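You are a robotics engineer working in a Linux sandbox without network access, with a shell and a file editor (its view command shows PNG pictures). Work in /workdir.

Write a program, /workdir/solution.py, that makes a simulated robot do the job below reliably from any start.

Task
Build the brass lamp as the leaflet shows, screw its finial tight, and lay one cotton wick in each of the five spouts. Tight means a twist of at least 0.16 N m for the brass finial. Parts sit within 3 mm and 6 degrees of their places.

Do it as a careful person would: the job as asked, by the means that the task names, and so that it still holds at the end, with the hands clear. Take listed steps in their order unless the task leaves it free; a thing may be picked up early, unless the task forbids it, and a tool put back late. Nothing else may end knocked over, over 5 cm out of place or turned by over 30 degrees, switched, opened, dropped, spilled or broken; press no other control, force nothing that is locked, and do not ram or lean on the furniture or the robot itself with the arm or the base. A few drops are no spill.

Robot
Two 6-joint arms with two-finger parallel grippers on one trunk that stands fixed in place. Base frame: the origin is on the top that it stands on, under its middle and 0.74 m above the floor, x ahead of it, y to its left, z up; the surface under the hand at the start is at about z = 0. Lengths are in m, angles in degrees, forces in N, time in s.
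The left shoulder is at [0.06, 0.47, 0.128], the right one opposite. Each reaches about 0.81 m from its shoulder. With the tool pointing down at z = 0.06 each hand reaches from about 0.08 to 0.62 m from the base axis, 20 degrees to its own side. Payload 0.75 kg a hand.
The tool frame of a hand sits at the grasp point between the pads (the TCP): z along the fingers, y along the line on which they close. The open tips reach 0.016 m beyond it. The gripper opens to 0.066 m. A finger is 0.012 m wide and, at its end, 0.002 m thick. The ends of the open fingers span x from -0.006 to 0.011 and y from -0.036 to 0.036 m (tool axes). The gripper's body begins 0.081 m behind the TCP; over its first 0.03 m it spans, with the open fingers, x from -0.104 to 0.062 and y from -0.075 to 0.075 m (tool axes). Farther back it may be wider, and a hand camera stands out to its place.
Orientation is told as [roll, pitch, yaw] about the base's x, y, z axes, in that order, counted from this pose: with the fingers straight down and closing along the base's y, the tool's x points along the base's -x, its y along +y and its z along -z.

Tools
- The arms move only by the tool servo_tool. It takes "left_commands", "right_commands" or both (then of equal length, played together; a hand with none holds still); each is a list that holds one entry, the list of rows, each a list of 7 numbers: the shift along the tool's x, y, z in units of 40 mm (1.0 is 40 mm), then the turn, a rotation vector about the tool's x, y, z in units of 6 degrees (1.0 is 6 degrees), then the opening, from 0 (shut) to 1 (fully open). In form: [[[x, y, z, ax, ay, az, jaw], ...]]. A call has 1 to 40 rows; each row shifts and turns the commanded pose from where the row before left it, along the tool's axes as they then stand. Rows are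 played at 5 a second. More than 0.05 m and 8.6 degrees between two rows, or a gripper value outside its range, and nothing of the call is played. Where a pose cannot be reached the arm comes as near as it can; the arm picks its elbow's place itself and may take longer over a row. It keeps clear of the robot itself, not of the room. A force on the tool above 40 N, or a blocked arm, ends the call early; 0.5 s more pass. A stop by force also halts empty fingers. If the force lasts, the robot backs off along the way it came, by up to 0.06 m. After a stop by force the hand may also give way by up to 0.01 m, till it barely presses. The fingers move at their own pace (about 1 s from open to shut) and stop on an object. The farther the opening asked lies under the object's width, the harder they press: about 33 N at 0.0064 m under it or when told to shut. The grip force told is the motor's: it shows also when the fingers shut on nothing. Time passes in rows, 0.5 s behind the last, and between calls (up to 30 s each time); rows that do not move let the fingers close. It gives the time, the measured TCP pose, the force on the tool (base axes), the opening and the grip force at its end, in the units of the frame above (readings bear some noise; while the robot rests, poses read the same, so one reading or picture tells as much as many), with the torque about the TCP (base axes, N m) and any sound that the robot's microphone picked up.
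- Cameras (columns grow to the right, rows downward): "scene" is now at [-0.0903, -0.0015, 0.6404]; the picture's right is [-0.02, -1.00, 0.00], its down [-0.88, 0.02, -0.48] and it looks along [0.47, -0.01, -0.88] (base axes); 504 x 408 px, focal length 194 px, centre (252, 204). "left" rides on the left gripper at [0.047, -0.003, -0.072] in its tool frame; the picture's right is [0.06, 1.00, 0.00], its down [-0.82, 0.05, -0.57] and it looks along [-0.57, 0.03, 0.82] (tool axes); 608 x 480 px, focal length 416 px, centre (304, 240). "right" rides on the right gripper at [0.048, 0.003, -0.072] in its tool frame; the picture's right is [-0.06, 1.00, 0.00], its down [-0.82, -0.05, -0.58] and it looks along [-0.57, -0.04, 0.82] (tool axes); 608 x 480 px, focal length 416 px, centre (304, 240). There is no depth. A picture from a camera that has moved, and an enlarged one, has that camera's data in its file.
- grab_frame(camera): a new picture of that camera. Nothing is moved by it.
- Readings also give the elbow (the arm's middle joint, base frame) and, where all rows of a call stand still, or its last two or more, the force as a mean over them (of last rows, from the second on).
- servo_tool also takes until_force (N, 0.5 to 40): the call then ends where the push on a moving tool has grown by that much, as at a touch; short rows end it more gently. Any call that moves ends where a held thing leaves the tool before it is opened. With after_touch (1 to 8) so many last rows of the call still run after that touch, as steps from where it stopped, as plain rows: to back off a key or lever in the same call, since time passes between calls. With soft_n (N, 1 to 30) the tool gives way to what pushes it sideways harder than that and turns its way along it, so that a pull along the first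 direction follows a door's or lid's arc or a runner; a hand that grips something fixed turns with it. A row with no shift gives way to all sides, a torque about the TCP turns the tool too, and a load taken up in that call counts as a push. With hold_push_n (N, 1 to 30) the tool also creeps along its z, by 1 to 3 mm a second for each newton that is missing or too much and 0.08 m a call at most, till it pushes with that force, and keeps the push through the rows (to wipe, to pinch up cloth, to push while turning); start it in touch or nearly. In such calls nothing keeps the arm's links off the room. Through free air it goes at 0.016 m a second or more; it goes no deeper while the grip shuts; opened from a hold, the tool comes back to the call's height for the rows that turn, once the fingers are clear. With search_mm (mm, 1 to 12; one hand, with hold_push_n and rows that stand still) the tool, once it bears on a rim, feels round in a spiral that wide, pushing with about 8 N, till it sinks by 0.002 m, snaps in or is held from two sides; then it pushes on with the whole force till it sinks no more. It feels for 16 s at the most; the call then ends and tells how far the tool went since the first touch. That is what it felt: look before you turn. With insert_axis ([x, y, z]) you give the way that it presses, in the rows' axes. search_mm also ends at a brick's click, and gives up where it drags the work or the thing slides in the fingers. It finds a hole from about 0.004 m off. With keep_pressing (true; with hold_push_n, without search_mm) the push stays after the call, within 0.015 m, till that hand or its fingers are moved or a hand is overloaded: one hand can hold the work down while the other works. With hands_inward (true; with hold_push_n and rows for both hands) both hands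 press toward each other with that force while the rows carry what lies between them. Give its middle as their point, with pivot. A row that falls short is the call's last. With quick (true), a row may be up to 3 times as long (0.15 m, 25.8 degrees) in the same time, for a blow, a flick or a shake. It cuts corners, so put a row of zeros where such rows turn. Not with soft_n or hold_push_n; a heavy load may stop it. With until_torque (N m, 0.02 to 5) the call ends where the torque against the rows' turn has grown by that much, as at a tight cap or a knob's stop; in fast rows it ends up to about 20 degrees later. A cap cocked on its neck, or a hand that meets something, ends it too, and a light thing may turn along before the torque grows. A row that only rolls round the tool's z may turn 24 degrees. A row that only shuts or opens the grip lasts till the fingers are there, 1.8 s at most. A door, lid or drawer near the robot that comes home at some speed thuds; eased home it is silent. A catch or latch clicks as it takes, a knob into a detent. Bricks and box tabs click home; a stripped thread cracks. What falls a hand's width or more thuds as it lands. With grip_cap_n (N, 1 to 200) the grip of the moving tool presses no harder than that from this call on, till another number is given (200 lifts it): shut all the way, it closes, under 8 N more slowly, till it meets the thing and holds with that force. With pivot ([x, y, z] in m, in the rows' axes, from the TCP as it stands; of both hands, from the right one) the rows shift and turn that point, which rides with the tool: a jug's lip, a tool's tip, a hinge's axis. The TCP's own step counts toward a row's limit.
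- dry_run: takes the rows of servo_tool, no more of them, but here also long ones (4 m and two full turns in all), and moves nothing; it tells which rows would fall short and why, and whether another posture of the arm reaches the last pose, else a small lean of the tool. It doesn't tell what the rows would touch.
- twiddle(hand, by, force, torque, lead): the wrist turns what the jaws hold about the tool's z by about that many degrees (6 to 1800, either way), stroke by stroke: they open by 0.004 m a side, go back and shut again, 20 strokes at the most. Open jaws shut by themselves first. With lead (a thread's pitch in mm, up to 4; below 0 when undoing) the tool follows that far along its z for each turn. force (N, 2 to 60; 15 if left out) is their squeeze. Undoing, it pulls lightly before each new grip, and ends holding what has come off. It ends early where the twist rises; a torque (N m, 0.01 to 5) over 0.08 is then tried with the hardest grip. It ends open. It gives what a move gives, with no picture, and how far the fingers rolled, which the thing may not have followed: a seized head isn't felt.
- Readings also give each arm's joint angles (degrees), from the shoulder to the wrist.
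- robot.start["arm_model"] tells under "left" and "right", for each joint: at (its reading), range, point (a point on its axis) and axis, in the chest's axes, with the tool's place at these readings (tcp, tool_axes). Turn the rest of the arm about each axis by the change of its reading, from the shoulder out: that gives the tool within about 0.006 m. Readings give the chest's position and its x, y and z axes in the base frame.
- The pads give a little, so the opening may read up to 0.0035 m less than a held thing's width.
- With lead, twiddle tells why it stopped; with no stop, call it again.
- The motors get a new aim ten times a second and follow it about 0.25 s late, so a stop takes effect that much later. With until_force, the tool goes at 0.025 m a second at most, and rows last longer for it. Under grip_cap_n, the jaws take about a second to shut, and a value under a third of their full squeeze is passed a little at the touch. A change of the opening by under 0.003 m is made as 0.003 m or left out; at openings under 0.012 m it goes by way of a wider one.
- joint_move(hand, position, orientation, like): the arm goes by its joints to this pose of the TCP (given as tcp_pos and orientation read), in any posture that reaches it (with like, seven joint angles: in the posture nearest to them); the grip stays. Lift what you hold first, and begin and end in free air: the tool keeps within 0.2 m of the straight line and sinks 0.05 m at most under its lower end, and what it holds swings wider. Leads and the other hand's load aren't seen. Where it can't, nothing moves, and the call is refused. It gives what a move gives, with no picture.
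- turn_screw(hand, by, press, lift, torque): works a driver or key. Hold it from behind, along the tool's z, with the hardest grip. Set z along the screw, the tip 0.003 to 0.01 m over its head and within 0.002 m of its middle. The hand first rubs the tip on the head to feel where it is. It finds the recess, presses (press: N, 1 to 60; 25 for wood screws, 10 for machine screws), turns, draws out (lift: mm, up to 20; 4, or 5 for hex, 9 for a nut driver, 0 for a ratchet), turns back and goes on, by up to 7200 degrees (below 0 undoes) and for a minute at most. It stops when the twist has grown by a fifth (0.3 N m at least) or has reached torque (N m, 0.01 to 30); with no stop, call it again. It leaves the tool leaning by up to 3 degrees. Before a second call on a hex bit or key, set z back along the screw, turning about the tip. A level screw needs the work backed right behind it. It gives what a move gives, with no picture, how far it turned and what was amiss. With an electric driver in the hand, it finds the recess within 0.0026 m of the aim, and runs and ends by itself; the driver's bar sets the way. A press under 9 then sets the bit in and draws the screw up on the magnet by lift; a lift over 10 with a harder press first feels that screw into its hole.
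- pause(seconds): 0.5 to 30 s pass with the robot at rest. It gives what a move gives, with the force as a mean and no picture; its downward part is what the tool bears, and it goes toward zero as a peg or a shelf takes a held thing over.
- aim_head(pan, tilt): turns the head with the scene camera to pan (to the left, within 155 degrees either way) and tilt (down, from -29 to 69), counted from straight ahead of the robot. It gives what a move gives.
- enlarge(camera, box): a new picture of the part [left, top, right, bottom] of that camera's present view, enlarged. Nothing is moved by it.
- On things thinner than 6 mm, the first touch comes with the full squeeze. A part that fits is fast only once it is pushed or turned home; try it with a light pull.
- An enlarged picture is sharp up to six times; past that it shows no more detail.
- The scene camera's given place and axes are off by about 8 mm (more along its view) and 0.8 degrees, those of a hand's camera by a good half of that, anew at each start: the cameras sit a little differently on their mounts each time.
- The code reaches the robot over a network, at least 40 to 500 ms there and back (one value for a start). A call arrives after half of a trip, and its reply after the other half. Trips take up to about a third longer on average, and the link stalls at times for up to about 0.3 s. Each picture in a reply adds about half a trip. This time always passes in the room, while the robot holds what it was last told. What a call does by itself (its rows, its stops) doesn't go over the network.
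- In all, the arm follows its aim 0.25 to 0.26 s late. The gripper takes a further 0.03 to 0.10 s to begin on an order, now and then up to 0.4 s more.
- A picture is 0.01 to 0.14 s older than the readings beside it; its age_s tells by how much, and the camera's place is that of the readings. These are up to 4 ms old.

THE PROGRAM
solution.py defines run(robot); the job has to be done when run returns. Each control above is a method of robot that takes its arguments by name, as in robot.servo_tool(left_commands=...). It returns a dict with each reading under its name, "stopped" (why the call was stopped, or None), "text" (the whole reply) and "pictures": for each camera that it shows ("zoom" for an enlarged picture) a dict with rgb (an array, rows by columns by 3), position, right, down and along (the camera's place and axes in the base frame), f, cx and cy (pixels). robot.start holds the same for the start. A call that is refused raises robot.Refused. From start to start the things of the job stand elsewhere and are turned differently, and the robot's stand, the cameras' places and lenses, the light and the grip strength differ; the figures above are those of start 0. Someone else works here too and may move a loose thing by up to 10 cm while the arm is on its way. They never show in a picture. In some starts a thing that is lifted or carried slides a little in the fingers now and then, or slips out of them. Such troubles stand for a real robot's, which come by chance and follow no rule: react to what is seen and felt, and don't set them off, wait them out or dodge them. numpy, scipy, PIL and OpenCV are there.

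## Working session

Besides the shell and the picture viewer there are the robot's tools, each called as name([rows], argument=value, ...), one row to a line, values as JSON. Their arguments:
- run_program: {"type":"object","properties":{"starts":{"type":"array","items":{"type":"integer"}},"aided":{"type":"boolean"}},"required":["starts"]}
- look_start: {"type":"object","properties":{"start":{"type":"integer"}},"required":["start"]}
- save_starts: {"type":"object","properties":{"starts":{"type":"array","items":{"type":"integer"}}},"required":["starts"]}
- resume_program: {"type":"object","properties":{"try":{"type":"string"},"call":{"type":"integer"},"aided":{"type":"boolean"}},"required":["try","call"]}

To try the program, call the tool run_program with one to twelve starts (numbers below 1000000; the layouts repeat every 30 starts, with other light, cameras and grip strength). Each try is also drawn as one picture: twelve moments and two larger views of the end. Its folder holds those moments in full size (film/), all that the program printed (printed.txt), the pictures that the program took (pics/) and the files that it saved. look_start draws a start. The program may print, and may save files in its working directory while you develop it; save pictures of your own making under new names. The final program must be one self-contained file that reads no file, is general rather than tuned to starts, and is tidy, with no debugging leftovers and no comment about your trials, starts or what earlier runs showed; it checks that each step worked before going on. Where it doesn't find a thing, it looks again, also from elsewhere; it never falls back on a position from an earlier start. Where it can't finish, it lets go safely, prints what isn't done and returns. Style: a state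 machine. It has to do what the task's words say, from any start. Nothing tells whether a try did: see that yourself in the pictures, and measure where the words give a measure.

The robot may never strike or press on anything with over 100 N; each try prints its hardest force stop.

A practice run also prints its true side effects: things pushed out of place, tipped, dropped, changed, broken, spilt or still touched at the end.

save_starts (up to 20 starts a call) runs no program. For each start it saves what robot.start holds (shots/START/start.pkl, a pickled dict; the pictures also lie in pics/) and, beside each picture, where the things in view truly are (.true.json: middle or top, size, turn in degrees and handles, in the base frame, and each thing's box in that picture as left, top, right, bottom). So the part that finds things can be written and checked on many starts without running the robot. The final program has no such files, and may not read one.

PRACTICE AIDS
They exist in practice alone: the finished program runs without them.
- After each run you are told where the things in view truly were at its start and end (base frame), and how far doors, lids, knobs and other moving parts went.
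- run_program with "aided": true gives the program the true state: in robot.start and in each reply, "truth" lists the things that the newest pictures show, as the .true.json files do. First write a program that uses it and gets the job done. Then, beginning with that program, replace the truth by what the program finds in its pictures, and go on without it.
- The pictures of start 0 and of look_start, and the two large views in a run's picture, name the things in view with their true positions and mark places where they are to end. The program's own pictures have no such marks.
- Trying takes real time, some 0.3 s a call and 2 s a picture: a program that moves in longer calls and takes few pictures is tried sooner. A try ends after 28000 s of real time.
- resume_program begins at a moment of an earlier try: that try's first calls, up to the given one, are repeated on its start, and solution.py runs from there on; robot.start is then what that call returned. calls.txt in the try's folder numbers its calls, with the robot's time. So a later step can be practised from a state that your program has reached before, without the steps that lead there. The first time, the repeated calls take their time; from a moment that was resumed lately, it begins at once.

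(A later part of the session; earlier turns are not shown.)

View /workdir/pics/a.png

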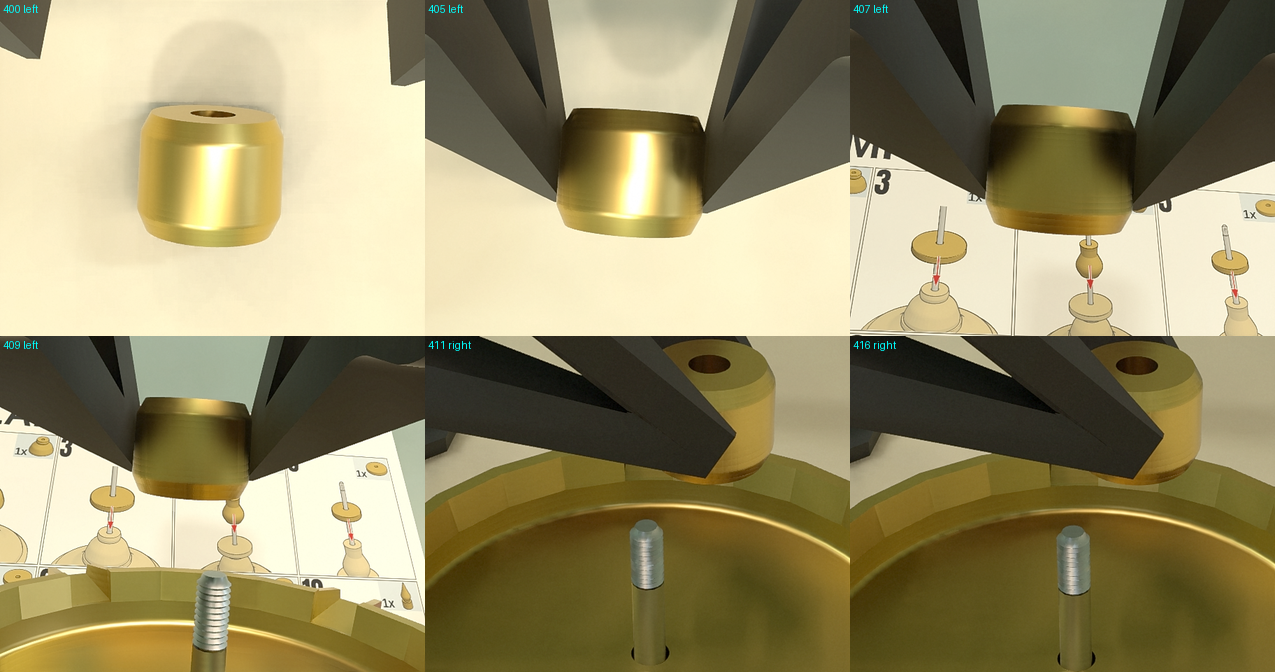

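```bash
cd /workdir; wc -l src/*.py dev/*.py; ls
```

```text
   151 src/a_base.py
   225 src/b_picture.py
   310 src/c_arm.py
   238 src/d_shapes.py
   176 src/e_world.py
   163 src/f_find.py
   302 src/g_plan.py
   129 src/h_rig.py
   581 src/i_job.py
    16 dev/build.py
     7 dev/e1.py
    22 dev/ex1.py
    44 dev/ex2.py
    25 dev/ex3.py
    20 dev/ex4.py
    17 dev/ex5.py
    22 dev/ex6.py
    19 dev/ex7.py
    23 dev/ex8.py
    53 dev/ex_base.py
    45 dev/fing.py
    45 dev/fitk.py
    10 dev/fr.py
    24 dev/fr2.py
    11 dev/fr3.py
    75 dev/hooks.py
    38 dev/kin.py
    10 dev/load.py
   114 dev/mock.py
    15 dev/mont.py
    73 dev/pnp.py
    27 dev/prof.py
    43 dev/rec.py
    15 dev/rect.py
    12 dev/t1.py
     8 dev/t10.py
    14 dev/t11.py
    18 dev/t12.py
    12 dev/t13.py
    28 dev/t14.py
    24 dev/t15.py
    13 dev/t16.py
    12 dev/t17.py
    23 dev/t2.py
    13 dev/t3.py
     9 dev/t4.py
    19 dev/t5.py
    26 dev/t6.py
    21 dev/t7.py
    26 dev/t8.py
    26 dev/t9.py
    14 dev/tr.py
  3406 total
dev
lay.py
lay.txt
pics
runs
shots
solution.py
src
start0
```

```bash
cd /workdir; sed -n 1,520p src/i_job.py
```

```text
# ---------------------------------------------------------------------------- the job

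class Estimate:
    """The uncertainty of a level offset or lean that is seen from one side at a time."""

    def __init__(self, doubt, noise):
        self.covariance, self.noise = np.diag([doubt, doubt, 0]) ** 2, noise

    def correction(self, aside, surprise):
        """What to add, when the value along aside was seen to be greater than thought by surprise."""
        gain = self.covariance @ aside / (aside @ self.covariance @ aside + self.noise ** 2)
        self.covariance = self.covariance - np.outer(gain, aside) @ self.covariance
        return gain * surprise

    def age(self):
        self.covariance = self.covariance + np.diag([1, 1, 0]) * (2 * self.noise) ** 2

    def worst(self):
        """The direction in which it is least known, and the doubt that way."""
        values, vectors = np.linalg.eigh(self.covariance)
        return vectors[:, 2] * np.sign(vectors[:, 2] @ heading(1.0)), math.sqrt(values[2])


class Job(Rig):
    """The state machine. Each state does one step, checks it and returns the next state."""
    PATIENCE = 4
    HOVER = 5 * MM
    SEARCH = np.array([0, 1.2, -1.2, 0, 2.2, -2.2, 0.6, -0.6, 3.2, -3.2]) * MM

    def __init__(self, robot):
        super().__init__(robot)
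        self.plan = self.placing = self.stroke = self.offset = self.lean = self.missing = None
        self.setbacks, self.detours, self.turned, self.tight = 0, 0, 0.0, False

    def run(self, state):
        while state:
            snap(self, state.__name__)  # dev
            try:
                state = state()
            except (Setback, self.robot.Refused) as setback:
                print("Setback:", setback)
                self.setbacks += 1
                state = self.recover if self.setbacks < self.PATIENCE else None

    def note_progress(self):
        self.setbacks = self.detours = 0
        for arm in self.arms.values():
            arm.shunned.clear()

    # -------- getting to know the room

    def orient(self):
        """Finds the board and takes the hands out of the head camera's view."""
        self.world = World(self.find_board())
        for arm in self.arms.values():
            inward = unit(flat(arm.linkage.shoulder - arm.pose.p))
            arm.jump(arm.joints(arm.pose.shifted(0.025 * UP + 0.04 * inward)))
            self.park(arm)
        self.world = World(self.find_board())
        return self.survey

    def survey(self):
        """Finds the foot and all loose parts from the head."""
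        world = self.world
        for arm in self.arms.values():
            self.park(arm)
        pictures = [self.look("scene", world.board.at([-0.03, y, BOARD_TOP]), 0.17) for y in (0, 0.18, -0.18)]
        self.find_foot(pictures[0])
        world.loose = []
        for shapes in ([DISH], [shape for shape in SEATS if shape is not DISH]):
            world.loose += recognise(pictures, [shape for shape in shapes if not world.placed(shape)], world,
                                     [world.foot] + world.built + world.loose)
        for picture in pictures:
            self.note_wicks(picture)
        wicks = [part.middle for part in world.loose if part.shape is WICK]
        if world.rails is None and wicks:
            world.rails = flat(world.on_board(np.median(wicks, 0)))
        for part in [world.foot] + world.loose:  # dev
            log("  ", part.shape.name, part.middle / MM, angle_between(part.pose.axis, UP) / DEG, part.score)  # dev
        return self.calibrate_arms

    def find_foot(self, picture):
        world = self.world
        if world.foot:
            screen = np.vstack([moved_balls(part.pose, part.shape.balls()) for part in world.built]
                               or np.zeros((1, 4)))
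            prior = spread(np.array([10, 10, 0.3]) * MM, 0.2 * DEG)
            fit = fit_part(FOOT, picture, world.foot.pose, prior, 12 * MM, screen)
            log("foot again", fit.support, fit.count, (fit.pose.p - world.foot.pose.p) / MM)  # dev
            if fit.support > 0.55:
                return world.move_lamp(fit.pose.p)
        found = recognise([picture], [FOOT], world)
        if not found:
            raise Setback("the lamp's foot isn't in sight")
        world.move_lamp(found[0].pose.p)

    def note_wicks(self, picture):
        for wick in find_wicks(picture, self.world):
            if all(norm(wick.middle - part.middle) > 0.008 for part in self.world.loose):
                self.world.loose.append(wick)

    def calibrate_arms(self):
        for arm in self.arms.values():
            if not arm.calibrated:
                self.calibrate(arm)
                self.park(arm)
        self.room = 0.02
        return self.choose

    def search(self):
        """Looks for the missing part with the hands' cameras, all over the work area."""
        world, shape = self.world, self.missing
        for arm in self.arms.values():
            for x, y in ((0.05, 0.18), (-0.1, 0.2), (-0.16, 0.05), (0.1, 0.03), (0, 0.34)):
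                goal = plan_view(world, arm, world.board.at([x, y * arm.side, 0]), (-25, -10), (0.26, 0.32))
                if goal is None:
                    continue
                arm.jaw = FULL_OPENING
                self.travel(arm, goal)
                picture = self.look(arm.name)
                if shape is WICK:
                    self.note_wicks(picture)
                else:
                    world.loose += recognise([picture], [shape], world, [world.foot] + world.built + world.loose)
                if any(part.shape is shape for part in world.loose):
                    return self.choose
            self.park(arm)
        self.setbacks += self.PATIENCE // 2
        raise Setback(f"the {shape.name} is nowhere to be seen")

    # -------- choosing the next step

    def choose(self):
        """Finds the leaflet's next step and plans it."""
        world = self.world
        shape = next((shape for shape in SEATS if not world.placed(shape)), WICK)
        if shape is WICK and not self.tight:
            return self.reach_finial
        if shape is WICK and not world.empty_seats():
            return self.inspect
        parts = sorted((part for part in world.loose if part.shape is shape), key=lambda part: -part.middle[1])
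        if not parts:
            self.missing = shape
            return self.search
        ways = {WICK: self.wick_ways, FINIAL: self.finial_ways}.get(shape, self.piece_ways)
        for self.plan, self.placing in ways(*parts):
            if self.plan:
                log("plan", shape.name, self.placing.__name__, self.plan.arm.name, self.plan.cost, "tilt", angle_between(self.plan.grip.axis, -UP) / DEG, "goal", (self.plan.goal.p - world.rod(SEATS.get(shape, 0))) / MM, np.degrees(self.plan.arm.joints(self.plan.part.pose @ self.plan.grip)).round(), np.degrees(self.plan.arm.joints(self.plan.goal @ self.plan.grip)).round())  # dev
                return self.pick
        raise Setback(f"neither hand can take the {shape.name}")

    def piece_ways(self, part):
        """Straight to the rod, or else first to a place from which that can be done."""
        arms = self.arms.values()
        yield plan_threading(self.world, arms, part), self.thread
        yield plan_standing(self.world, arms, part), self.set_down
        yield plan_laying(self.world, arms, part), self.set_down

    def finial_ways(self, part):
        arms = self.arms.values()
        strokes = plan_strokes(self.world, arms, [part])
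        for self.stroke in strokes[:4]:
            yield plan_screwing(self.world, self.stroke, part), self.start_finial
        for stroke in strokes[:1]:
            yield plan_standing(self.world, arms, part, stroke.arm), self.set_down
            yield plan_laying(self.world, arms, part, stroke.arm), self.set_down

    def wick_ways(self, *wicks):
        """The spout farthest from the right arm gets the wick nearest to the left arm."""
        arms = self.arms.values()
        seat = max(self.world.empty_seats(),
                   key=lambda seat: norm(seat.at(WICK.middle) - self.arms["right"].linkage.shoulder))
        for wick in wicks:
            yield plan_wick(self.world, arms, wick, seat), self.lay_wick
        taker = min(arms, key=lambda arm: norm(seat.at(WICK.middle) - arm.linkage.shoulder))
        for wick in wicks:
            yield plan_laying(self.world, arms, wick, taker), self.set_down

    # -------- taking and putting

    def pick(self):
        """Has a last look at the part from close by, grips it and lifts it."""
        plan, world = self.plan, self.world
        arm, part, shape = plan.arm, plan.part, plan.part.shape
        arm.jaw = min(plan.width + PICKING_PLAY, FULL_OPENING)
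        self.travel(arm, arm.joints(backed_off(part.pose @ plan.grip)))
        part.pose = self.look_closely(arm, part)
        grasp = part.pose @ plan.grip
        arm.glide(backed_off(grasp, 0.012), still=1)
        arm.settle(grasp, 1.2 * MM)
        log("at grasp", (arm.pose.at(FINGERTIP) - grasp.at(FINGERTIP)) / MM)  # dev
        arm.set_jaw(0.0)
        log("closed", arm.width / MM, plan.width / MM, arm.reply[arm.name + "_grip_force"])  # dev
        world.loose.remove(part)
        arm.held = Part(shape, arm.pose.inverse() @ part.pose)
        self.check_grip(arm)
        arm.glide(arm.pose.shifted(0.04 * UP))
        self.check_grip(arm)
        self.look_at_load(arm)
        return self.placing

    def look_closely(self, arm, part):
        """The pose of a loose part as this hand's camera finds it."""
        shape = part.shape
        picture = self.look(arm.name, part.middle, max(shape.radius, shape.height / 2) + 0.015)
        if shape is WICK:
            for wick in find_wicks(picture, self.world):
                log("close look", (wick.middle - part.middle) / MM, angle_between(wick.pose.axis, part.pose.axis) / DEG)  # dev
                axis = wick.pose.axis * np.sign(wick.pose.axis @ part.pose.axis)
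                if norm(wick.middle - part.middle) < 0.01 and angle_between(axis, part.pose.axis) < 15 * DEG:
                    return Pose(wick.middle - axis * WICK.height / 2, swing(part.pose.axis, axis) @ part.pose.R)
        else:
            seen = fit_resting(shape, picture, part.pose, self.world, 5 * MM)
            log("close look", seen.score, seen.pose.minus(part.pose)[:3] / MM, seen.pose.minus(part.pose)[3:] / DEG)  # dev
            if seen.score > 0.62:
                return seen.pose
        raise Setback(f"the {shape.name} is no longer where it was")

    def check_grip(self, arm):
        if not 0.8 * self.plan.width - 2.5 * MM < arm.width < self.plan.width + 5 * MM:
            raise Setback(f"the {arm.held.shape.name} isn't in the fingers as it should be")

    def look_at_load(self, arm):
        """Finds how the held part sits in the fingers now."""
        shape = arm.held.shape
        picture = self.look(arm.name, arm.load_pose.at(shape.middle), max(shape.radius, shape.height / 2) + 0.015)
        fits = [fit_part(shape, picture, arm.load_pose, spread(search * MM, 2 * search * DEG), 1.5 * search * MM,
                         self.hand_screen(arm)) for search in (2, 6)]
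        fit = fits[fits[1].support > fits[0].support + 0.08]
        twist = fit.pose.minus(arm.load_pose)  # dev
        log("in hand", "%.2f %.2f" % (fits[0].support, fits[1].support), fit.count, twist[:3] @ arm.pose.R / MM, twist[3:] @ arm.pose.R / DEG, arm.width / MM)  # dev
        keep(picture=picture, shape=shape.name, pose=arm.load_pose, fit=fit.pose, screen=self.hand_screen(arm), kind="load")  # dev
        if fit.support > 0.35 and shape is not WICK:
            arm.held.pose = arm.pose.inverse() @ fit.pose

    def carry(self, arm, tool):
        self.travel(arm, arm.joints(tool), 0.03)
        self.check_grip(arm)
        self.look_at_load(arm)

    def let_go(self, arm):
        shape = arm.held.shape
        arm.set_jaw(min(self.plan.width + shape.play, FULL_OPENING), 2)
        arm.held = None
        self.draw_back(arm, shape.withdrawal)

    def draw_back(self, arm, distance):
        """Draws the fingers back by that distance, or as far as the arm can."""
        path = arm.joints(backed_off(arm.pose, distance * np.linspace(0.1, 1, 10)[:, None]))
        path = path[np.cumprod(arm.linkage.allows(path)) > 0]
        if len(path):
            arm.follow(arm.timed(path, 0.015))

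    def set_down(self):
        """Puts the held part on the board."""
        plan, world, arm = self.plan, self.world, self.plan.arm
        shape = arm.held.shape
        self.carry(arm, (plan.goal @ plan.grip).shifted(0.04 * UP))
        now = arm.load_pose
        goal = Pose(plan.goal.p, swing(now.axis, plan.goal.axis) @ now.R)
        tool = goal @ arm.held.pose.inverse()
        arm.glide(tool.shifted(0.006 * UP), still=1)
        arm.glide(tool.shifted(-1.5 * MM * UP), 0.003, still=1, learning=False)
        self.let_go(arm)
        world.loose.append(Part(shape, goal))
        self.detours += 1
        if self.detours > 3:
            raise Setback(f"the {shape.name} is still awkward to take")
        return self.choose

    # -------- the pieces on the rod

    def over_rod(self, arm, height, aside=0.0):
        """The tool's pose that has the held part upright on the rod's line, its foot at that height."""
        now = arm.load_pose
        place = Pose(self.world.rod(height) + arm.bias + aside, swing(now.axis, UP) @ now.R)
        return place @ arm.held.pose.inverse()

    def take_watch(self, arm, tools, wanted):
        """Moves the other hand to where it sees the held part and the rod's tip."""
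        watcher, held = self.other(arm), arm.held
        balls = [arm_balls(arm, arm.joints(tool), min(arm.width + held.shape.play, FULL_OPENING), held)
                 for tool in [arm.pose] + tools]
        slopes = (8, 16) if self.world.placed(DISH) else (-7, 0) if held.shape is DISH else (-7, 0, 8)
        goal = plan_watching(self.world, watcher, slopes, arm.load_pose.apply(held.shape.rings(12).reshape(-1, 3)),
                             np.vstack(balls), self.hand_screen(arm), wanted)
        watcher.jaw = FULL_OPENING
        self.travel(watcher, goal)

    def sight_load(self, arm, watcher):
        """Corrects the rod's place and the held part's lean by one camera's view of both."""
        world, shape = self.world, arm.held.shape
        lowest = max(ROD_TOP - 0.035, SEATS[shape] + (13 if shape is SLEEVE else 1) * MM)
        highest = arm.load_pose.p[2] + min(shape.height, 0.045)
        picture = self.look(watcher.name, world.rod((lowest + highest) / 2),
                            max((highest - lowest) / 2, shape.radius * 0.9) + 0.008)
        pose, rod, screen = arm.load_pose, world.rod(0) + watcher.bias, self.hand_screen(*{arm, watcher})
        fit = fit_part(shape, picture, pose.shifted(watcher.bias - arm.bias), spread(2.5 * MM, 4 * DEG), 5 * MM,
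                       screen)
        eye = fit.pose.inverse().at(picture.pose.p)
        covered = shape.radius * max(eye[2] - ROD_TOP + fit.pose.p[2], 0) / norm(eye[:2])
        aside, offset, strength = rod_offset(
            picture, rod, (lowest, min(ROD_TOP - 2 * MM, fit.pose.p[2] - covered - MM)), 5 * MM, screen)
        miss = (fit.pose.p - rod) @ aside - offset
        log("  sight", watcher.name, "sup %.2f n %d" % (fit.support, fit.count), "rod %.2f %.3f" % (offset / MM, strength), "miss %.2f (model %.2f) lean %.1f (%.1f)" % (miss / MM, (pose.p - world.rod(0) - arm.bias) @ aside / MM, fit.pose.axis @ aside / DEG, pose.axis @ aside / DEG), "dz %.1f" % ((fit.pose.p - pose.p)[2] / MM), aside[:2])  # dev
        keep(picture=picture, shape=shape.name, pose=pose, fit=fit.pose, rod=rod, screen=screen, kind="sight")  # dev
        if fit.support > 0.3 and fit.count > 20 and strength > 0.05:
            arm.bias = arm.bias - self.offset.correction(aside, miss - (pose.p - world.rod(0) - arm.bias) @ aside)
            if watcher is not arm:
                watcher.bias = watcher.bias + offset * aside
                axis = pose.axis + self.lean.correction(aside, (fit.pose.axis - pose.axis) @ aside)
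                arm.held.pose = arm.pose.inverse() @ Pose(pose.p, swing(pose.axis, axis) @ pose.R)

    def present(self, arm, later):
        """Holds the part just over the rod, lined up from two sides; later are tool poses to keep free."""
        goal = self.plan.goal @ self.plan.grip
        self.carry(arm, goal.shifted((ROD_TOP + 0.02 - self.plan.goal.p[2]) * UP + arm.bias))
        self.offset, self.lean = Estimate(3 * MM, 0.25 * MM), Estimate(2 * DEG, 0.4 * DEG)
        arm.glide(self.over_rod(arm, ROD_TOP + 0.011), 0.006, still=2)
        if arm.held.shape is not DISH and norm(flat(arm.calibration.camera(arm.q).p - arm.load_pose.p)) > 0.022:
            self.sight_load(arm, arm)
        for _ in range(4):
            direction, doubt = self.offset.worst()
            if doubt < 0.75 * MM:
                break
            self.take_watch(arm, later, direction * (np.trace(self.offset.covariance) < 1.9 * doubt ** 2))
            self.sight_load(arm, self.other(arm))
        if self.offset.worst()[1] > 2.5 * MM:
            raise Setback(f"the {arm.held.shape.name} and the rod aren't seen well enough")
        log("aligned", arm.bias / MM, self.offset.worst(), "lean", arm.load_pose.axis[:2] / DEG)  # dev
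        arm.glide(self.over_rod(arm, ROD_TOP + self.HOVER), 0.004, still=2)

    def feel_down(self, arm, lowest):
        """Lowers the part in short steps; where it catches, lifts it and tries a little aside."""
        shape, height, catches = arm.held.shape, ROD_TOP + self.HOVER, 0
        aside = entry = np.zeros(3)
        while height > lowest:
            through = height < ROD_TOP - THREAD_LENGTH - shape.floor - 2 * MM
            height = max(lowest, height - (0.05 if through else 0.0115))
            arm.glide(self.over_rod(arm, height, aside), 0.008 if through else 0.003, still=1, learning=through)
            self.check_grip(arm)
            reached = arm.load_pose.p[2]
            log("  down to %.1f" % ((height - ROD_TOP) / MM), (arm.load_pose.p - self.world.rod(height) - arm.bias) / MM, aside[:2] / MM, arm.reply[arm.name + "_contact_force"])  # dev
            if reached < max(height + 2.5 * MM, lowest + 4 * MM):
                continue
            if catches == len(self.SEARCH):
                raise Setback(f"the {shape.name} doesn't go down the rod")
            if reached > ROD_TOP - 4 * MM:
                self.offset.age()
                self.sight_load(arm, self.other(arm))
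                aside = entry = self.SEARCH[catches] * self.offset.worst()[0]
            else:
                aside = entry + 0.8 * MM * heading(2.4 * catches)
            catches += 1
            height = reached + self.HOVER
            arm.glide(self.over_rod(arm, height, aside), 0.004, still=1, learning=False)

    def thread(self):
        """Lowers the held piece over the rod to its seat."""
        plan, world, arm = self.plan, self.world, self.plan.arm
        shape, low = arm.held.shape, plan.goal @ plan.grip
        self.present(arm, [low, backed_off(low)])
        self.feel_down(arm, plan.goal.p[2])
        axes = arm.load_pose.R
        part = Part(shape, Pose(world.rod(SEATS[shape]), swing(axes[:, 2], UP) @ axes))
        world.built.append(part)
        self.let_go(arm)
        picture = self.look(arm.name, part.middle, shape.radius + 0.02)
        fit = fit_part(shape, picture, part.pose.shifted(arm.bias), spread(np.array([1, 1, 3]) * MM, 1 * DEG),
                       4 * MM, self.hand_screen(arm))
        log("seated", fit.support, (fit.pose.p - part.pose.p - arm.bias) / MM)  # dev
        keep(picture=picture, shape=shape.name, pose=part.pose, fit=fit.pose, screen=self.hand_screen(arm), kind="seated")  # dev
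        self.note_progress()
        return self.choose

    # -------- the finial

    def about_rod(self, arm, tool, angles):
        centre = Pose(self.world.rod(0) + arm.bias, np.eye(3))
        return centre @ Pose.upright(np.zeros(3), angles) @ centre.inverse() @ tool

    def swing_round(self, arm, tool, end, step=None, **options):
        """Swings the hand about the rod, till it is that angle from the given tool pose."""
        start = wrap(math.atan2(*arm.pose.R[1::-1, 1]) - math.atan2(*tool.R[1::-1, 1]))
        count = math.ceil(abs(end - start) / (step or self.stroke.step) + 1)
        pace = np.minimum(np.minimum(np.arange(count) + 0.5, count - np.arange(count) - 0.5), 1)
        angles = start + (end - start) * np.cumsum(pace) / pace.sum()
        arm.follow(arm.joints(self.about_rod(arm, tool, angles)), quick=True, **options)

    def tell(self, arm, text):  # dev
        log("  ", text, ((arm.load_pose.p if arm.held else arm.pose.at(FINGERTIP)) - self.world.rod(ROD_TOP) - arm.bias) / MM, arm.reply[arm.name + "_contact_force"], arm.reply[arm.name + "_moment"], "w %.1f" % (arm.width / MM), true_of(arm.reply, "finial"), true_of(arm.reply, "foot"))  # dev
  # dev
    def start_finial(self):
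        """Sets the finial on the rod's tip and turns it till the thread holds it."""
        world, arm, half = self.world, self.plan.arm, self.stroke.half
        sweep = self.about_rod(arm, self.plan.goal @ self.plan.grip, np.linspace(-half, half, 9))
        self.present(arm, [sweep[k] for k in range(9)])
        for aside in self.SEARCH * 0.6:
            pressed = self.over_rod(arm, ROD_TOP - 4 * MM, aside * self.offset.worst()[0])
            arm.glide(pressed, 0.003, still=1, learning=False)
            self.tell(arm, "pressed")  # dev
            self.look(self.other(arm).name, world.rod(ROD_TOP), 0.025)  # dev
            self.swing_round(arm, pressed, half, learning=False)
            self.tell(arm, "turned back")  # dev
            self.look(self.other(arm).name, world.rod(ROD_TOP), 0.025)  # dev
            self.swing_round(arm, pressed, -half, learning=False)
            self.tell(arm, "turned on")  # dev
            self.look(self.other(arm).name, world.rod(ROD_TOP), 0.025)  # dev
            seated = arm.pose
            arm.glide(seated.shifted(4 * MM * UP), 0.002, still=1, learning=False)
            self.tell(arm, "pulled")  # dev
            self.look(self.other(arm).name, world.rod(ROD_TOP), 0.025)  # dev
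            self.check_grip(arm)
            if arm.pose.p[2] < seated.p[2] + 1.8 * MM:
                break
            self.swing_round(arm, pressed.shifted((4 * MM + self.HOVER) * UP), 0, still=1)
            self.offset.age()
            self.sight_load(arm, self.other(arm))
        else:
            raise Setback("the finial doesn't take the thread")
        arm.glide(seated, 0.003, learning=False)
        world.built.append(Part(FINIAL, Pose.upright(world.rod(ROD_TOP - PITCH))))
        arm.set_jaw(2 * FINIAL.radius + FINIAL.play, 2)
        arm.held, self.turned = None, 0.0
        self.note_progress()
        self.look(self.other(arm).name, world.rod(ROD_TOP), 0.025)  # dev
        self.tell(arm, "let go")  # dev
        return self.screw

    def reach_finial(self):
        """Brings an open hand round the finial that sits on the rod."""
        world, finial = self.world, self.world.placed(FINIAL)
        for self.stroke in plan_strokes(world, self.arms.values(), [finial]):
            arm = self.stroke.arm
            self.park(self.other(arm))
            arm.jaw = FULL_OPENING
            self.travel(arm, arm.joints(self.stroke.tool(finial.pose.p + arm.bias)), 0.02)
            arm.set_jaw(2 * FINIAL.radius + FINIAL.play)
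            return self.screw
        raise Setback("neither hand can turn the finial")

    def sight_finial(self, arm):
        """Corrects the rod's place and the finial's height by this hand's view of the finial."""
        finial = self.world.placed(FINIAL)
        picture = self.look(arm.name, finial.middle + arm.bias, 0.04)
        pose = finial.pose.shifted(arm.bias)
        fit = fit_part(FINIAL, picture, pose, spread(np.array([1.5, 1.5, 0.7]) * MM, 0.3 * DEG), 3 * MM,
                       self.hand_screen(arm))
        log("  finial seen", fit.support, fit.count, (fit.pose.p - pose.p) / MM, "z %.1f" % (finial.pose.p[2] / MM), arm.bias / MM)  # dev
        keep(picture=picture, shape=FINIAL.name, pose=pose, fit=fit.pose, screen=self.hand_screen(arm), kind="finial")  # dev
        if fit.support > 0.3:
            arm.bias = arm.bias + 0.5 * flat(fit.pose.p - pose.p)

    def screw(self):
        """One stroke: the open fingers swing back, shut on the finial and turn it on."""
        world, stroke = self.world, self.stroke
        arm, finial = stroke.arm, world.placed(FINIAL)
        self.sight_finial(arm)
        tool = stroke.tool(finial.pose.p + arm.bias)
        self.swing_round(arm, tool, stroke.half, still=1)
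        arm.set_jaw(0.0)
        self.tell(arm, "closed")  # dev
        if abs(arm.width - 2 * FINIAL.radius) > 4 * MM:
            raise Setback("the finial isn't between the fingers")
        try:
            self.swing_round(arm, tool, -stroke.half, learning=False, until_torque=0.25)
        except Stopped:
            self.tell(arm, "stopped")  # dev
            log(arm.reply["stopped"], "|", arm.reply["text"])  # dev
            arm.read(self.robot.pause(seconds=0.5))  # dev
            self.tell(arm, "paused")  # dev
            self.tight = self.turned > 9 * 2 * math.pi
        now = wrap(math.atan2(*arm.pose.R[1::-1, 1]) - math.atan2(*tool.R[1::-1, 1]))
        self.turned += stroke.half - now
        self.tell(arm, "turned %.0f" % (self.turned / DEG))  # dev
        finial.pose = Pose.upright(world.rod(max(ROD_TOP - PITCH * (1 + self.turned / 2 / math.pi), SEATS[FINIAL])))
        arm.set_jaw(2 * FINIAL.radius + FINIAL.play, 2)
        if not arm.tracked:
            arm.jump(arm.q)
        if self.turned > 14 * 2 * math.pi:  # dev
            self.tight = True  # dev
        if not self.tight:
            return self.screw
        arm.jaw = FULL_OPENING
        self.swing_round(arm, tool, 0)
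        if not world.placed(DISH):  # dev
            return None  # dev
        self.find_dish()
        return self.choose

    # -------- the wicks

    def lay_wick(self):
        """Lines the held wick up with its spout as the hand's camera sees it, and lays it in."""
        plan, world, arm = self.plan, self.world, self.plan.arm
        dish = world.placed(DISH)
        seat, seen = dish.pose.inverse() @ plan.goal, dish.pose.shifted(arm.bias)
        self.carry(arm, (plan.goal @ plan.grip).shifted(0.02 * UP + arm.bias))
        for height in (0.009, 0.0):
            picture = self.look(arm.name)
            screen = np.vstack([self.hand_screen(arm), moved_balls(Pose.upright(world.rod(SEATS[FINIAL])), FINIAL.balls())])
            fit = fit_part(DISH, picture, seen, spread(np.array([3, 3, 1.5]) * MM, np.array([0.7, 0.7, 4]) * DEG),
                           4 * MM, screen)
            log("dish", fit.support, fit.count, fit.pose.minus(seen)[:3] / MM, fit.pose.minus(seen)[3:] / DEG)  # dev
            keep(picture=picture, shape=DISH.name, pose=seen, fit=fit.pose, screen=screen, kind="dish", wick=arm.load_pose)  # dev
            if fit.support < 0.3:
                raise Setback("the dish isn't seen well enough")
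            seen = fit.pose
            tool = (seen @ seat @ arm.held.pose.inverse()).shifted(height * UP)
            if height:
                arm.settle(tool, 1 * MM)
            else:
                arm.glide(tool, 0.003, still=1, learning=False)
            log("wick at", (seen @ seat).inverse().at(arm.load_pose.at(WICK.middle)) / MM, (arm.pose.at(FINGERTIP) - tool.at(FINGERTIP)) / MM, arm.reply[arm.name + "_contact_force"])  # dev
        self.look(arm.name)  # dev
        world.built.append(Part(WICK, dish.pose @ seat))
        self.let_go(arm)
        picture = self.look(arm.name)  # dev
        keep(picture=picture, shape=WICK.name, pose=seen @ seat, fit=seen, screen=self.hand_screen(arm), kind="laid")  # dev
        self.note_progress()
```

```bash
cd /workdir; sed -n 520,600p src/i_job.py; cat src/h_rig.py
```

```text
        self.note_progress()
        return self.choose

    def find_dish(self):
        """Finds from the head how the dish is turned on the rod."""
        world, dish = self.world, self.world.placed(DISH)
        for arm in self.arms.values():
            self.park(arm)
        picture = self.look("scene", dish.middle + 0.015 * UP, 0.085)
        prior = spread(np.array([3, 3, 2]) * MM, np.array([0.7, 0.7, 5]) * DEG)
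        fits = [fit_part(DISH, picture, dish.pose @ Pose.upright(np.zeros(3), yaw * DEG), prior, 4 * MM)
                for yaw in range(-36, 36, 6)]
        fit = max(fits, key=lambda fit: fit.support)
        log("dish from the head", np.array([f.support for f in fits]), fit.pose.minus(dish.pose)[:3] / MM, fit.pose.minus(dish.pose)[3:] / DEG)  # dev
        keep(picture=picture, shape=DISH.name, pose=dish.pose, fit=fit.pose, kind="headdish")  # dev
        dish.pose = Pose(dish.pose.p, swing(fit.pose.axis, UP) @ fit.pose.R)
        return picture, fit.pose

    def inspect(self):
        self.find_dish()
        return None

    # -------- setbacks

    def recover(self):
        """Gets the hands empty and clear, and starts again from a new look."""
        for arm in self.arms.values():
            arm.read(self.robot.pause(seconds=0.5))
            if arm.held and arm.width < 2 * MM:
                arm.held = None
            if not arm.tracked:
                arm.jump(arm.q)
            if arm.held:
                return self.put_back
            if arm.width < 0.025:
                arm.set_jaw(0.025, 2)
            if self.world and self.world.gaps(arm_balls(arm, arm.q, arm.width)).min() < 0.015:
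                self.draw_back(arm, 0.04)
        return self.survey

    def put_back(self):
        """Takes the held part off the rod and back to where it came from."""
        plan, world, arm = self.plan, self.world, self.plan.arm
        foot = arm.load_pose.p
        if norm(flat(foot - world.rod(0))) < 0.015 and foot[2] < ROD_TOP + 0.02:
            arm.glide(arm.pose.shifted((ROD_TOP + 0.02 - foot[2]) * UP), 0.006)
        arm.shunned.append(arm.joints(plan.goal @ plan.grip))
        plan.goal = plan.part.pose
        if norm(arm.load_pose.p - plan.goal.p) < 0.05:
            arm.glide(plan.goal @ plan.grip, 0.005, learning=False)
            self.let_go(arm)
        else:
            arm.held.pose = plan.grip.inverse()
            self.travel(arm, arm.joints((plan.goal @ plan.grip).shifted(0.04 * UP)), 0.03)
            arm.glide(plan.goal @ plan.grip, 0.005, learning=False)
            self.let_go(arm)
        return self.survey


def run(robot):
    job = Job(robot)
    job.run(job.orient)
# ---------------------------------------------------------------------------- the robot

class Rig:
    """The two arms and three cameras, and the moves and looks that the steps share."""

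    def __init__(self, robot):
        self.robot = robot
        self.arms = {name: Arm(robot, name) for name in ("left", "right")}
        self.lenses = {name: Picture(data) for name, data in robot.start["pictures"].items()}
        self.head = self.world = None
        self.room, self.random = 0.035, np.random.default_rng(0)

    def other(self, arm):
        return self.arms["left" if arm.name == "right" else "right"]

    def look(self, camera, target=None, half=0.0):
        """A new picture; with a target, enlarged to show that far round it."""
        arm = self.arms.get(camera)
        if target is None:
            picture = Picture(self.robot.grab_frame(camera=camera)["pictures"][camera])
        else:
            lens = self.lenses[camera]
            lens.pose = arm.calibration.camera(arm.q) if arm else self.head
            reach = lens.size * np.clip(half * lens.scale(target) / lens.size[1], 1 / 12, 0.5)
            middle = np.clip(lens.project(target), reach, lens.size - reach)
            box = np.rint([*(middle - reach), *(middle + reach)]).astype(int).tolist()
            picture = Picture(self.robot.enlarge(camera=camera, box=box)["pictures"]["zoom"])
        if arm:
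            arm.q = arm.linkage.inverse(picture.told @ arm.calibration.told_mount.inverse())
            picture.pose = arm.calibration.camera(arm.q)
        elif self.head:
            picture.pose = self.head
        return picture

    def travel(self, arm, goal, speed=0.04):
        """Takes the arm to these joint angles, moving the other one away if it is in the way."""
        if not arm.tracked:
            arm.jump(arm.q)
        if np.abs(goal - arm.q).max() < 0.5 * DEG:
            return
        other = self.other(arm)
        for room in (self.room, self.room / 2):
            for make_way in (False, True):
                others = arm_balls(other, other.q, other.width, other.held)
                blocked = ball_gaps(arm_balls(arm, goal, arm.jaw, arm.held), others).min() < 0.01
                if (make_way or blocked) and not other.held and not arm.parking:
                    self.park(other)
                    others = arm_balls(other, other.q, other.width)
                route = plan_route(self.world, arm, goal, others, room, self.random)
                if route is not None:
                    arm.follow(arm.timed(route, speed), still=1)
                    arm.tracked = np.abs(arm.q - goal).max() < 3 * DEG
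                    if not arm.tracked:
                        raise Setback(f"the {arm.name} arm didn't arrive")
                    return
        arm.shunned.append(goal)
        raise Setback(f"the {arm.name} arm finds no free way")

    def park(self, arm):
        """Puts the hand high up on its own side, out of the head camera's view of the board."""
        arm.parking = True
        try:
            self.travel(arm, np.radians([-10 * arm.side, -20, 100, 0, 80, 0]))
        finally:
            arm.parking = False

    def find_board(self):
        for tilt in (None, 60, 69, 50):
            if tilt:
                self.robot.aim_head(pan=0, tilt=tilt)
            self.head = None
            picture = self.look("scene")
            board = find_board(picture)
            if board:
                board = self.world.board if self.world and self.world.foot else board
                fit = sight_board(picture, board, (0.01, 1 * DEG), (12, 6, 3, 2))
                log("board", board.p, fit.support)  # dev
                if fit.support > 0.4:
                    self.head = corrected_camera(picture, fit)
                    return board
        raise Setback("the work board isn't in sight")

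    def calibrate(self, arm):
        """Finds where the hand and its camera truly are, from the fingers and the board's edges."""
        calibration = arm.calibration = Calibration(arm.linkage, arm.calibration.told_mount)
        views = []

        def sight(q, picture, sure):
            picture.pose = calibration.camera(q)
            fit = sight_board(picture, self.world.board, *(
                ((0.004, 1 * DEG), (15, 6, 3)) if sure else ((0.012, 3 * DEG), (60, 25, 8, 4, 3))))
            if fit.support * fit.count > 15:
                calibration.add_board(q, picture, fit)

        for goal in plan_calibration(self.world, arm, self.random):
            try:
                self.travel(arm, goal)
            except Setback as setback:
                log("calibration view skipped", setback)  # dev
                continue
            picture = self.look(arm.name)
            picture.pose = calibration.mount
            eye = Pose(picture.pose.p, np.eye(3))
            fit = fit_outline(lambda picture, pose: finger_outline(picture, pose @ eye.inverse(), arm.width),
                              [picture], eye, spread(0.006, 0.8 * DEG), (40, 20, 8, 4, 3), trust=4)
            if fit.support > 0.4:
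                calibration.add_fingers(picture, fit)
                calibration.solve()
            views.append((arm.q, picture))
            sight(*views[-1], len(calibration.sightings) > 3)
            calibration.solve()
            log("cal", len(views), fit.support, np.degrees(calibration.offsets))  # dev
        for _ in range(2):
            calibration.sightings = []
            for view in views:
                sight(*view, True)
            misfits = calibration.solve()
        log("calibrated", arm.name, misfits, np.degrees(calibration.offsets), calibration.values[6:9] / MM, np.degrees(calibration.values[9:12]), calibration.values[12:15] / MM)  # dev
        if (np.sum(misfits < 6) < 5 or not calibration.finger_sightings
                or np.abs(calibration.values / calibration.DOUBT).max() > 5):
            calibration.set(np.zeros(18))
            raise Setback(f"the {arm.name} arm's views of the board don't agree")
        arm.calibrated = True

    def hand_screen(self, *arms):
        """The hands as balls that may hide things from a camera, less the camera's own housing."""
        return np.vstack([moved_balls(arm.pose, hand_balls(arm.width)) for arm in arms])
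```

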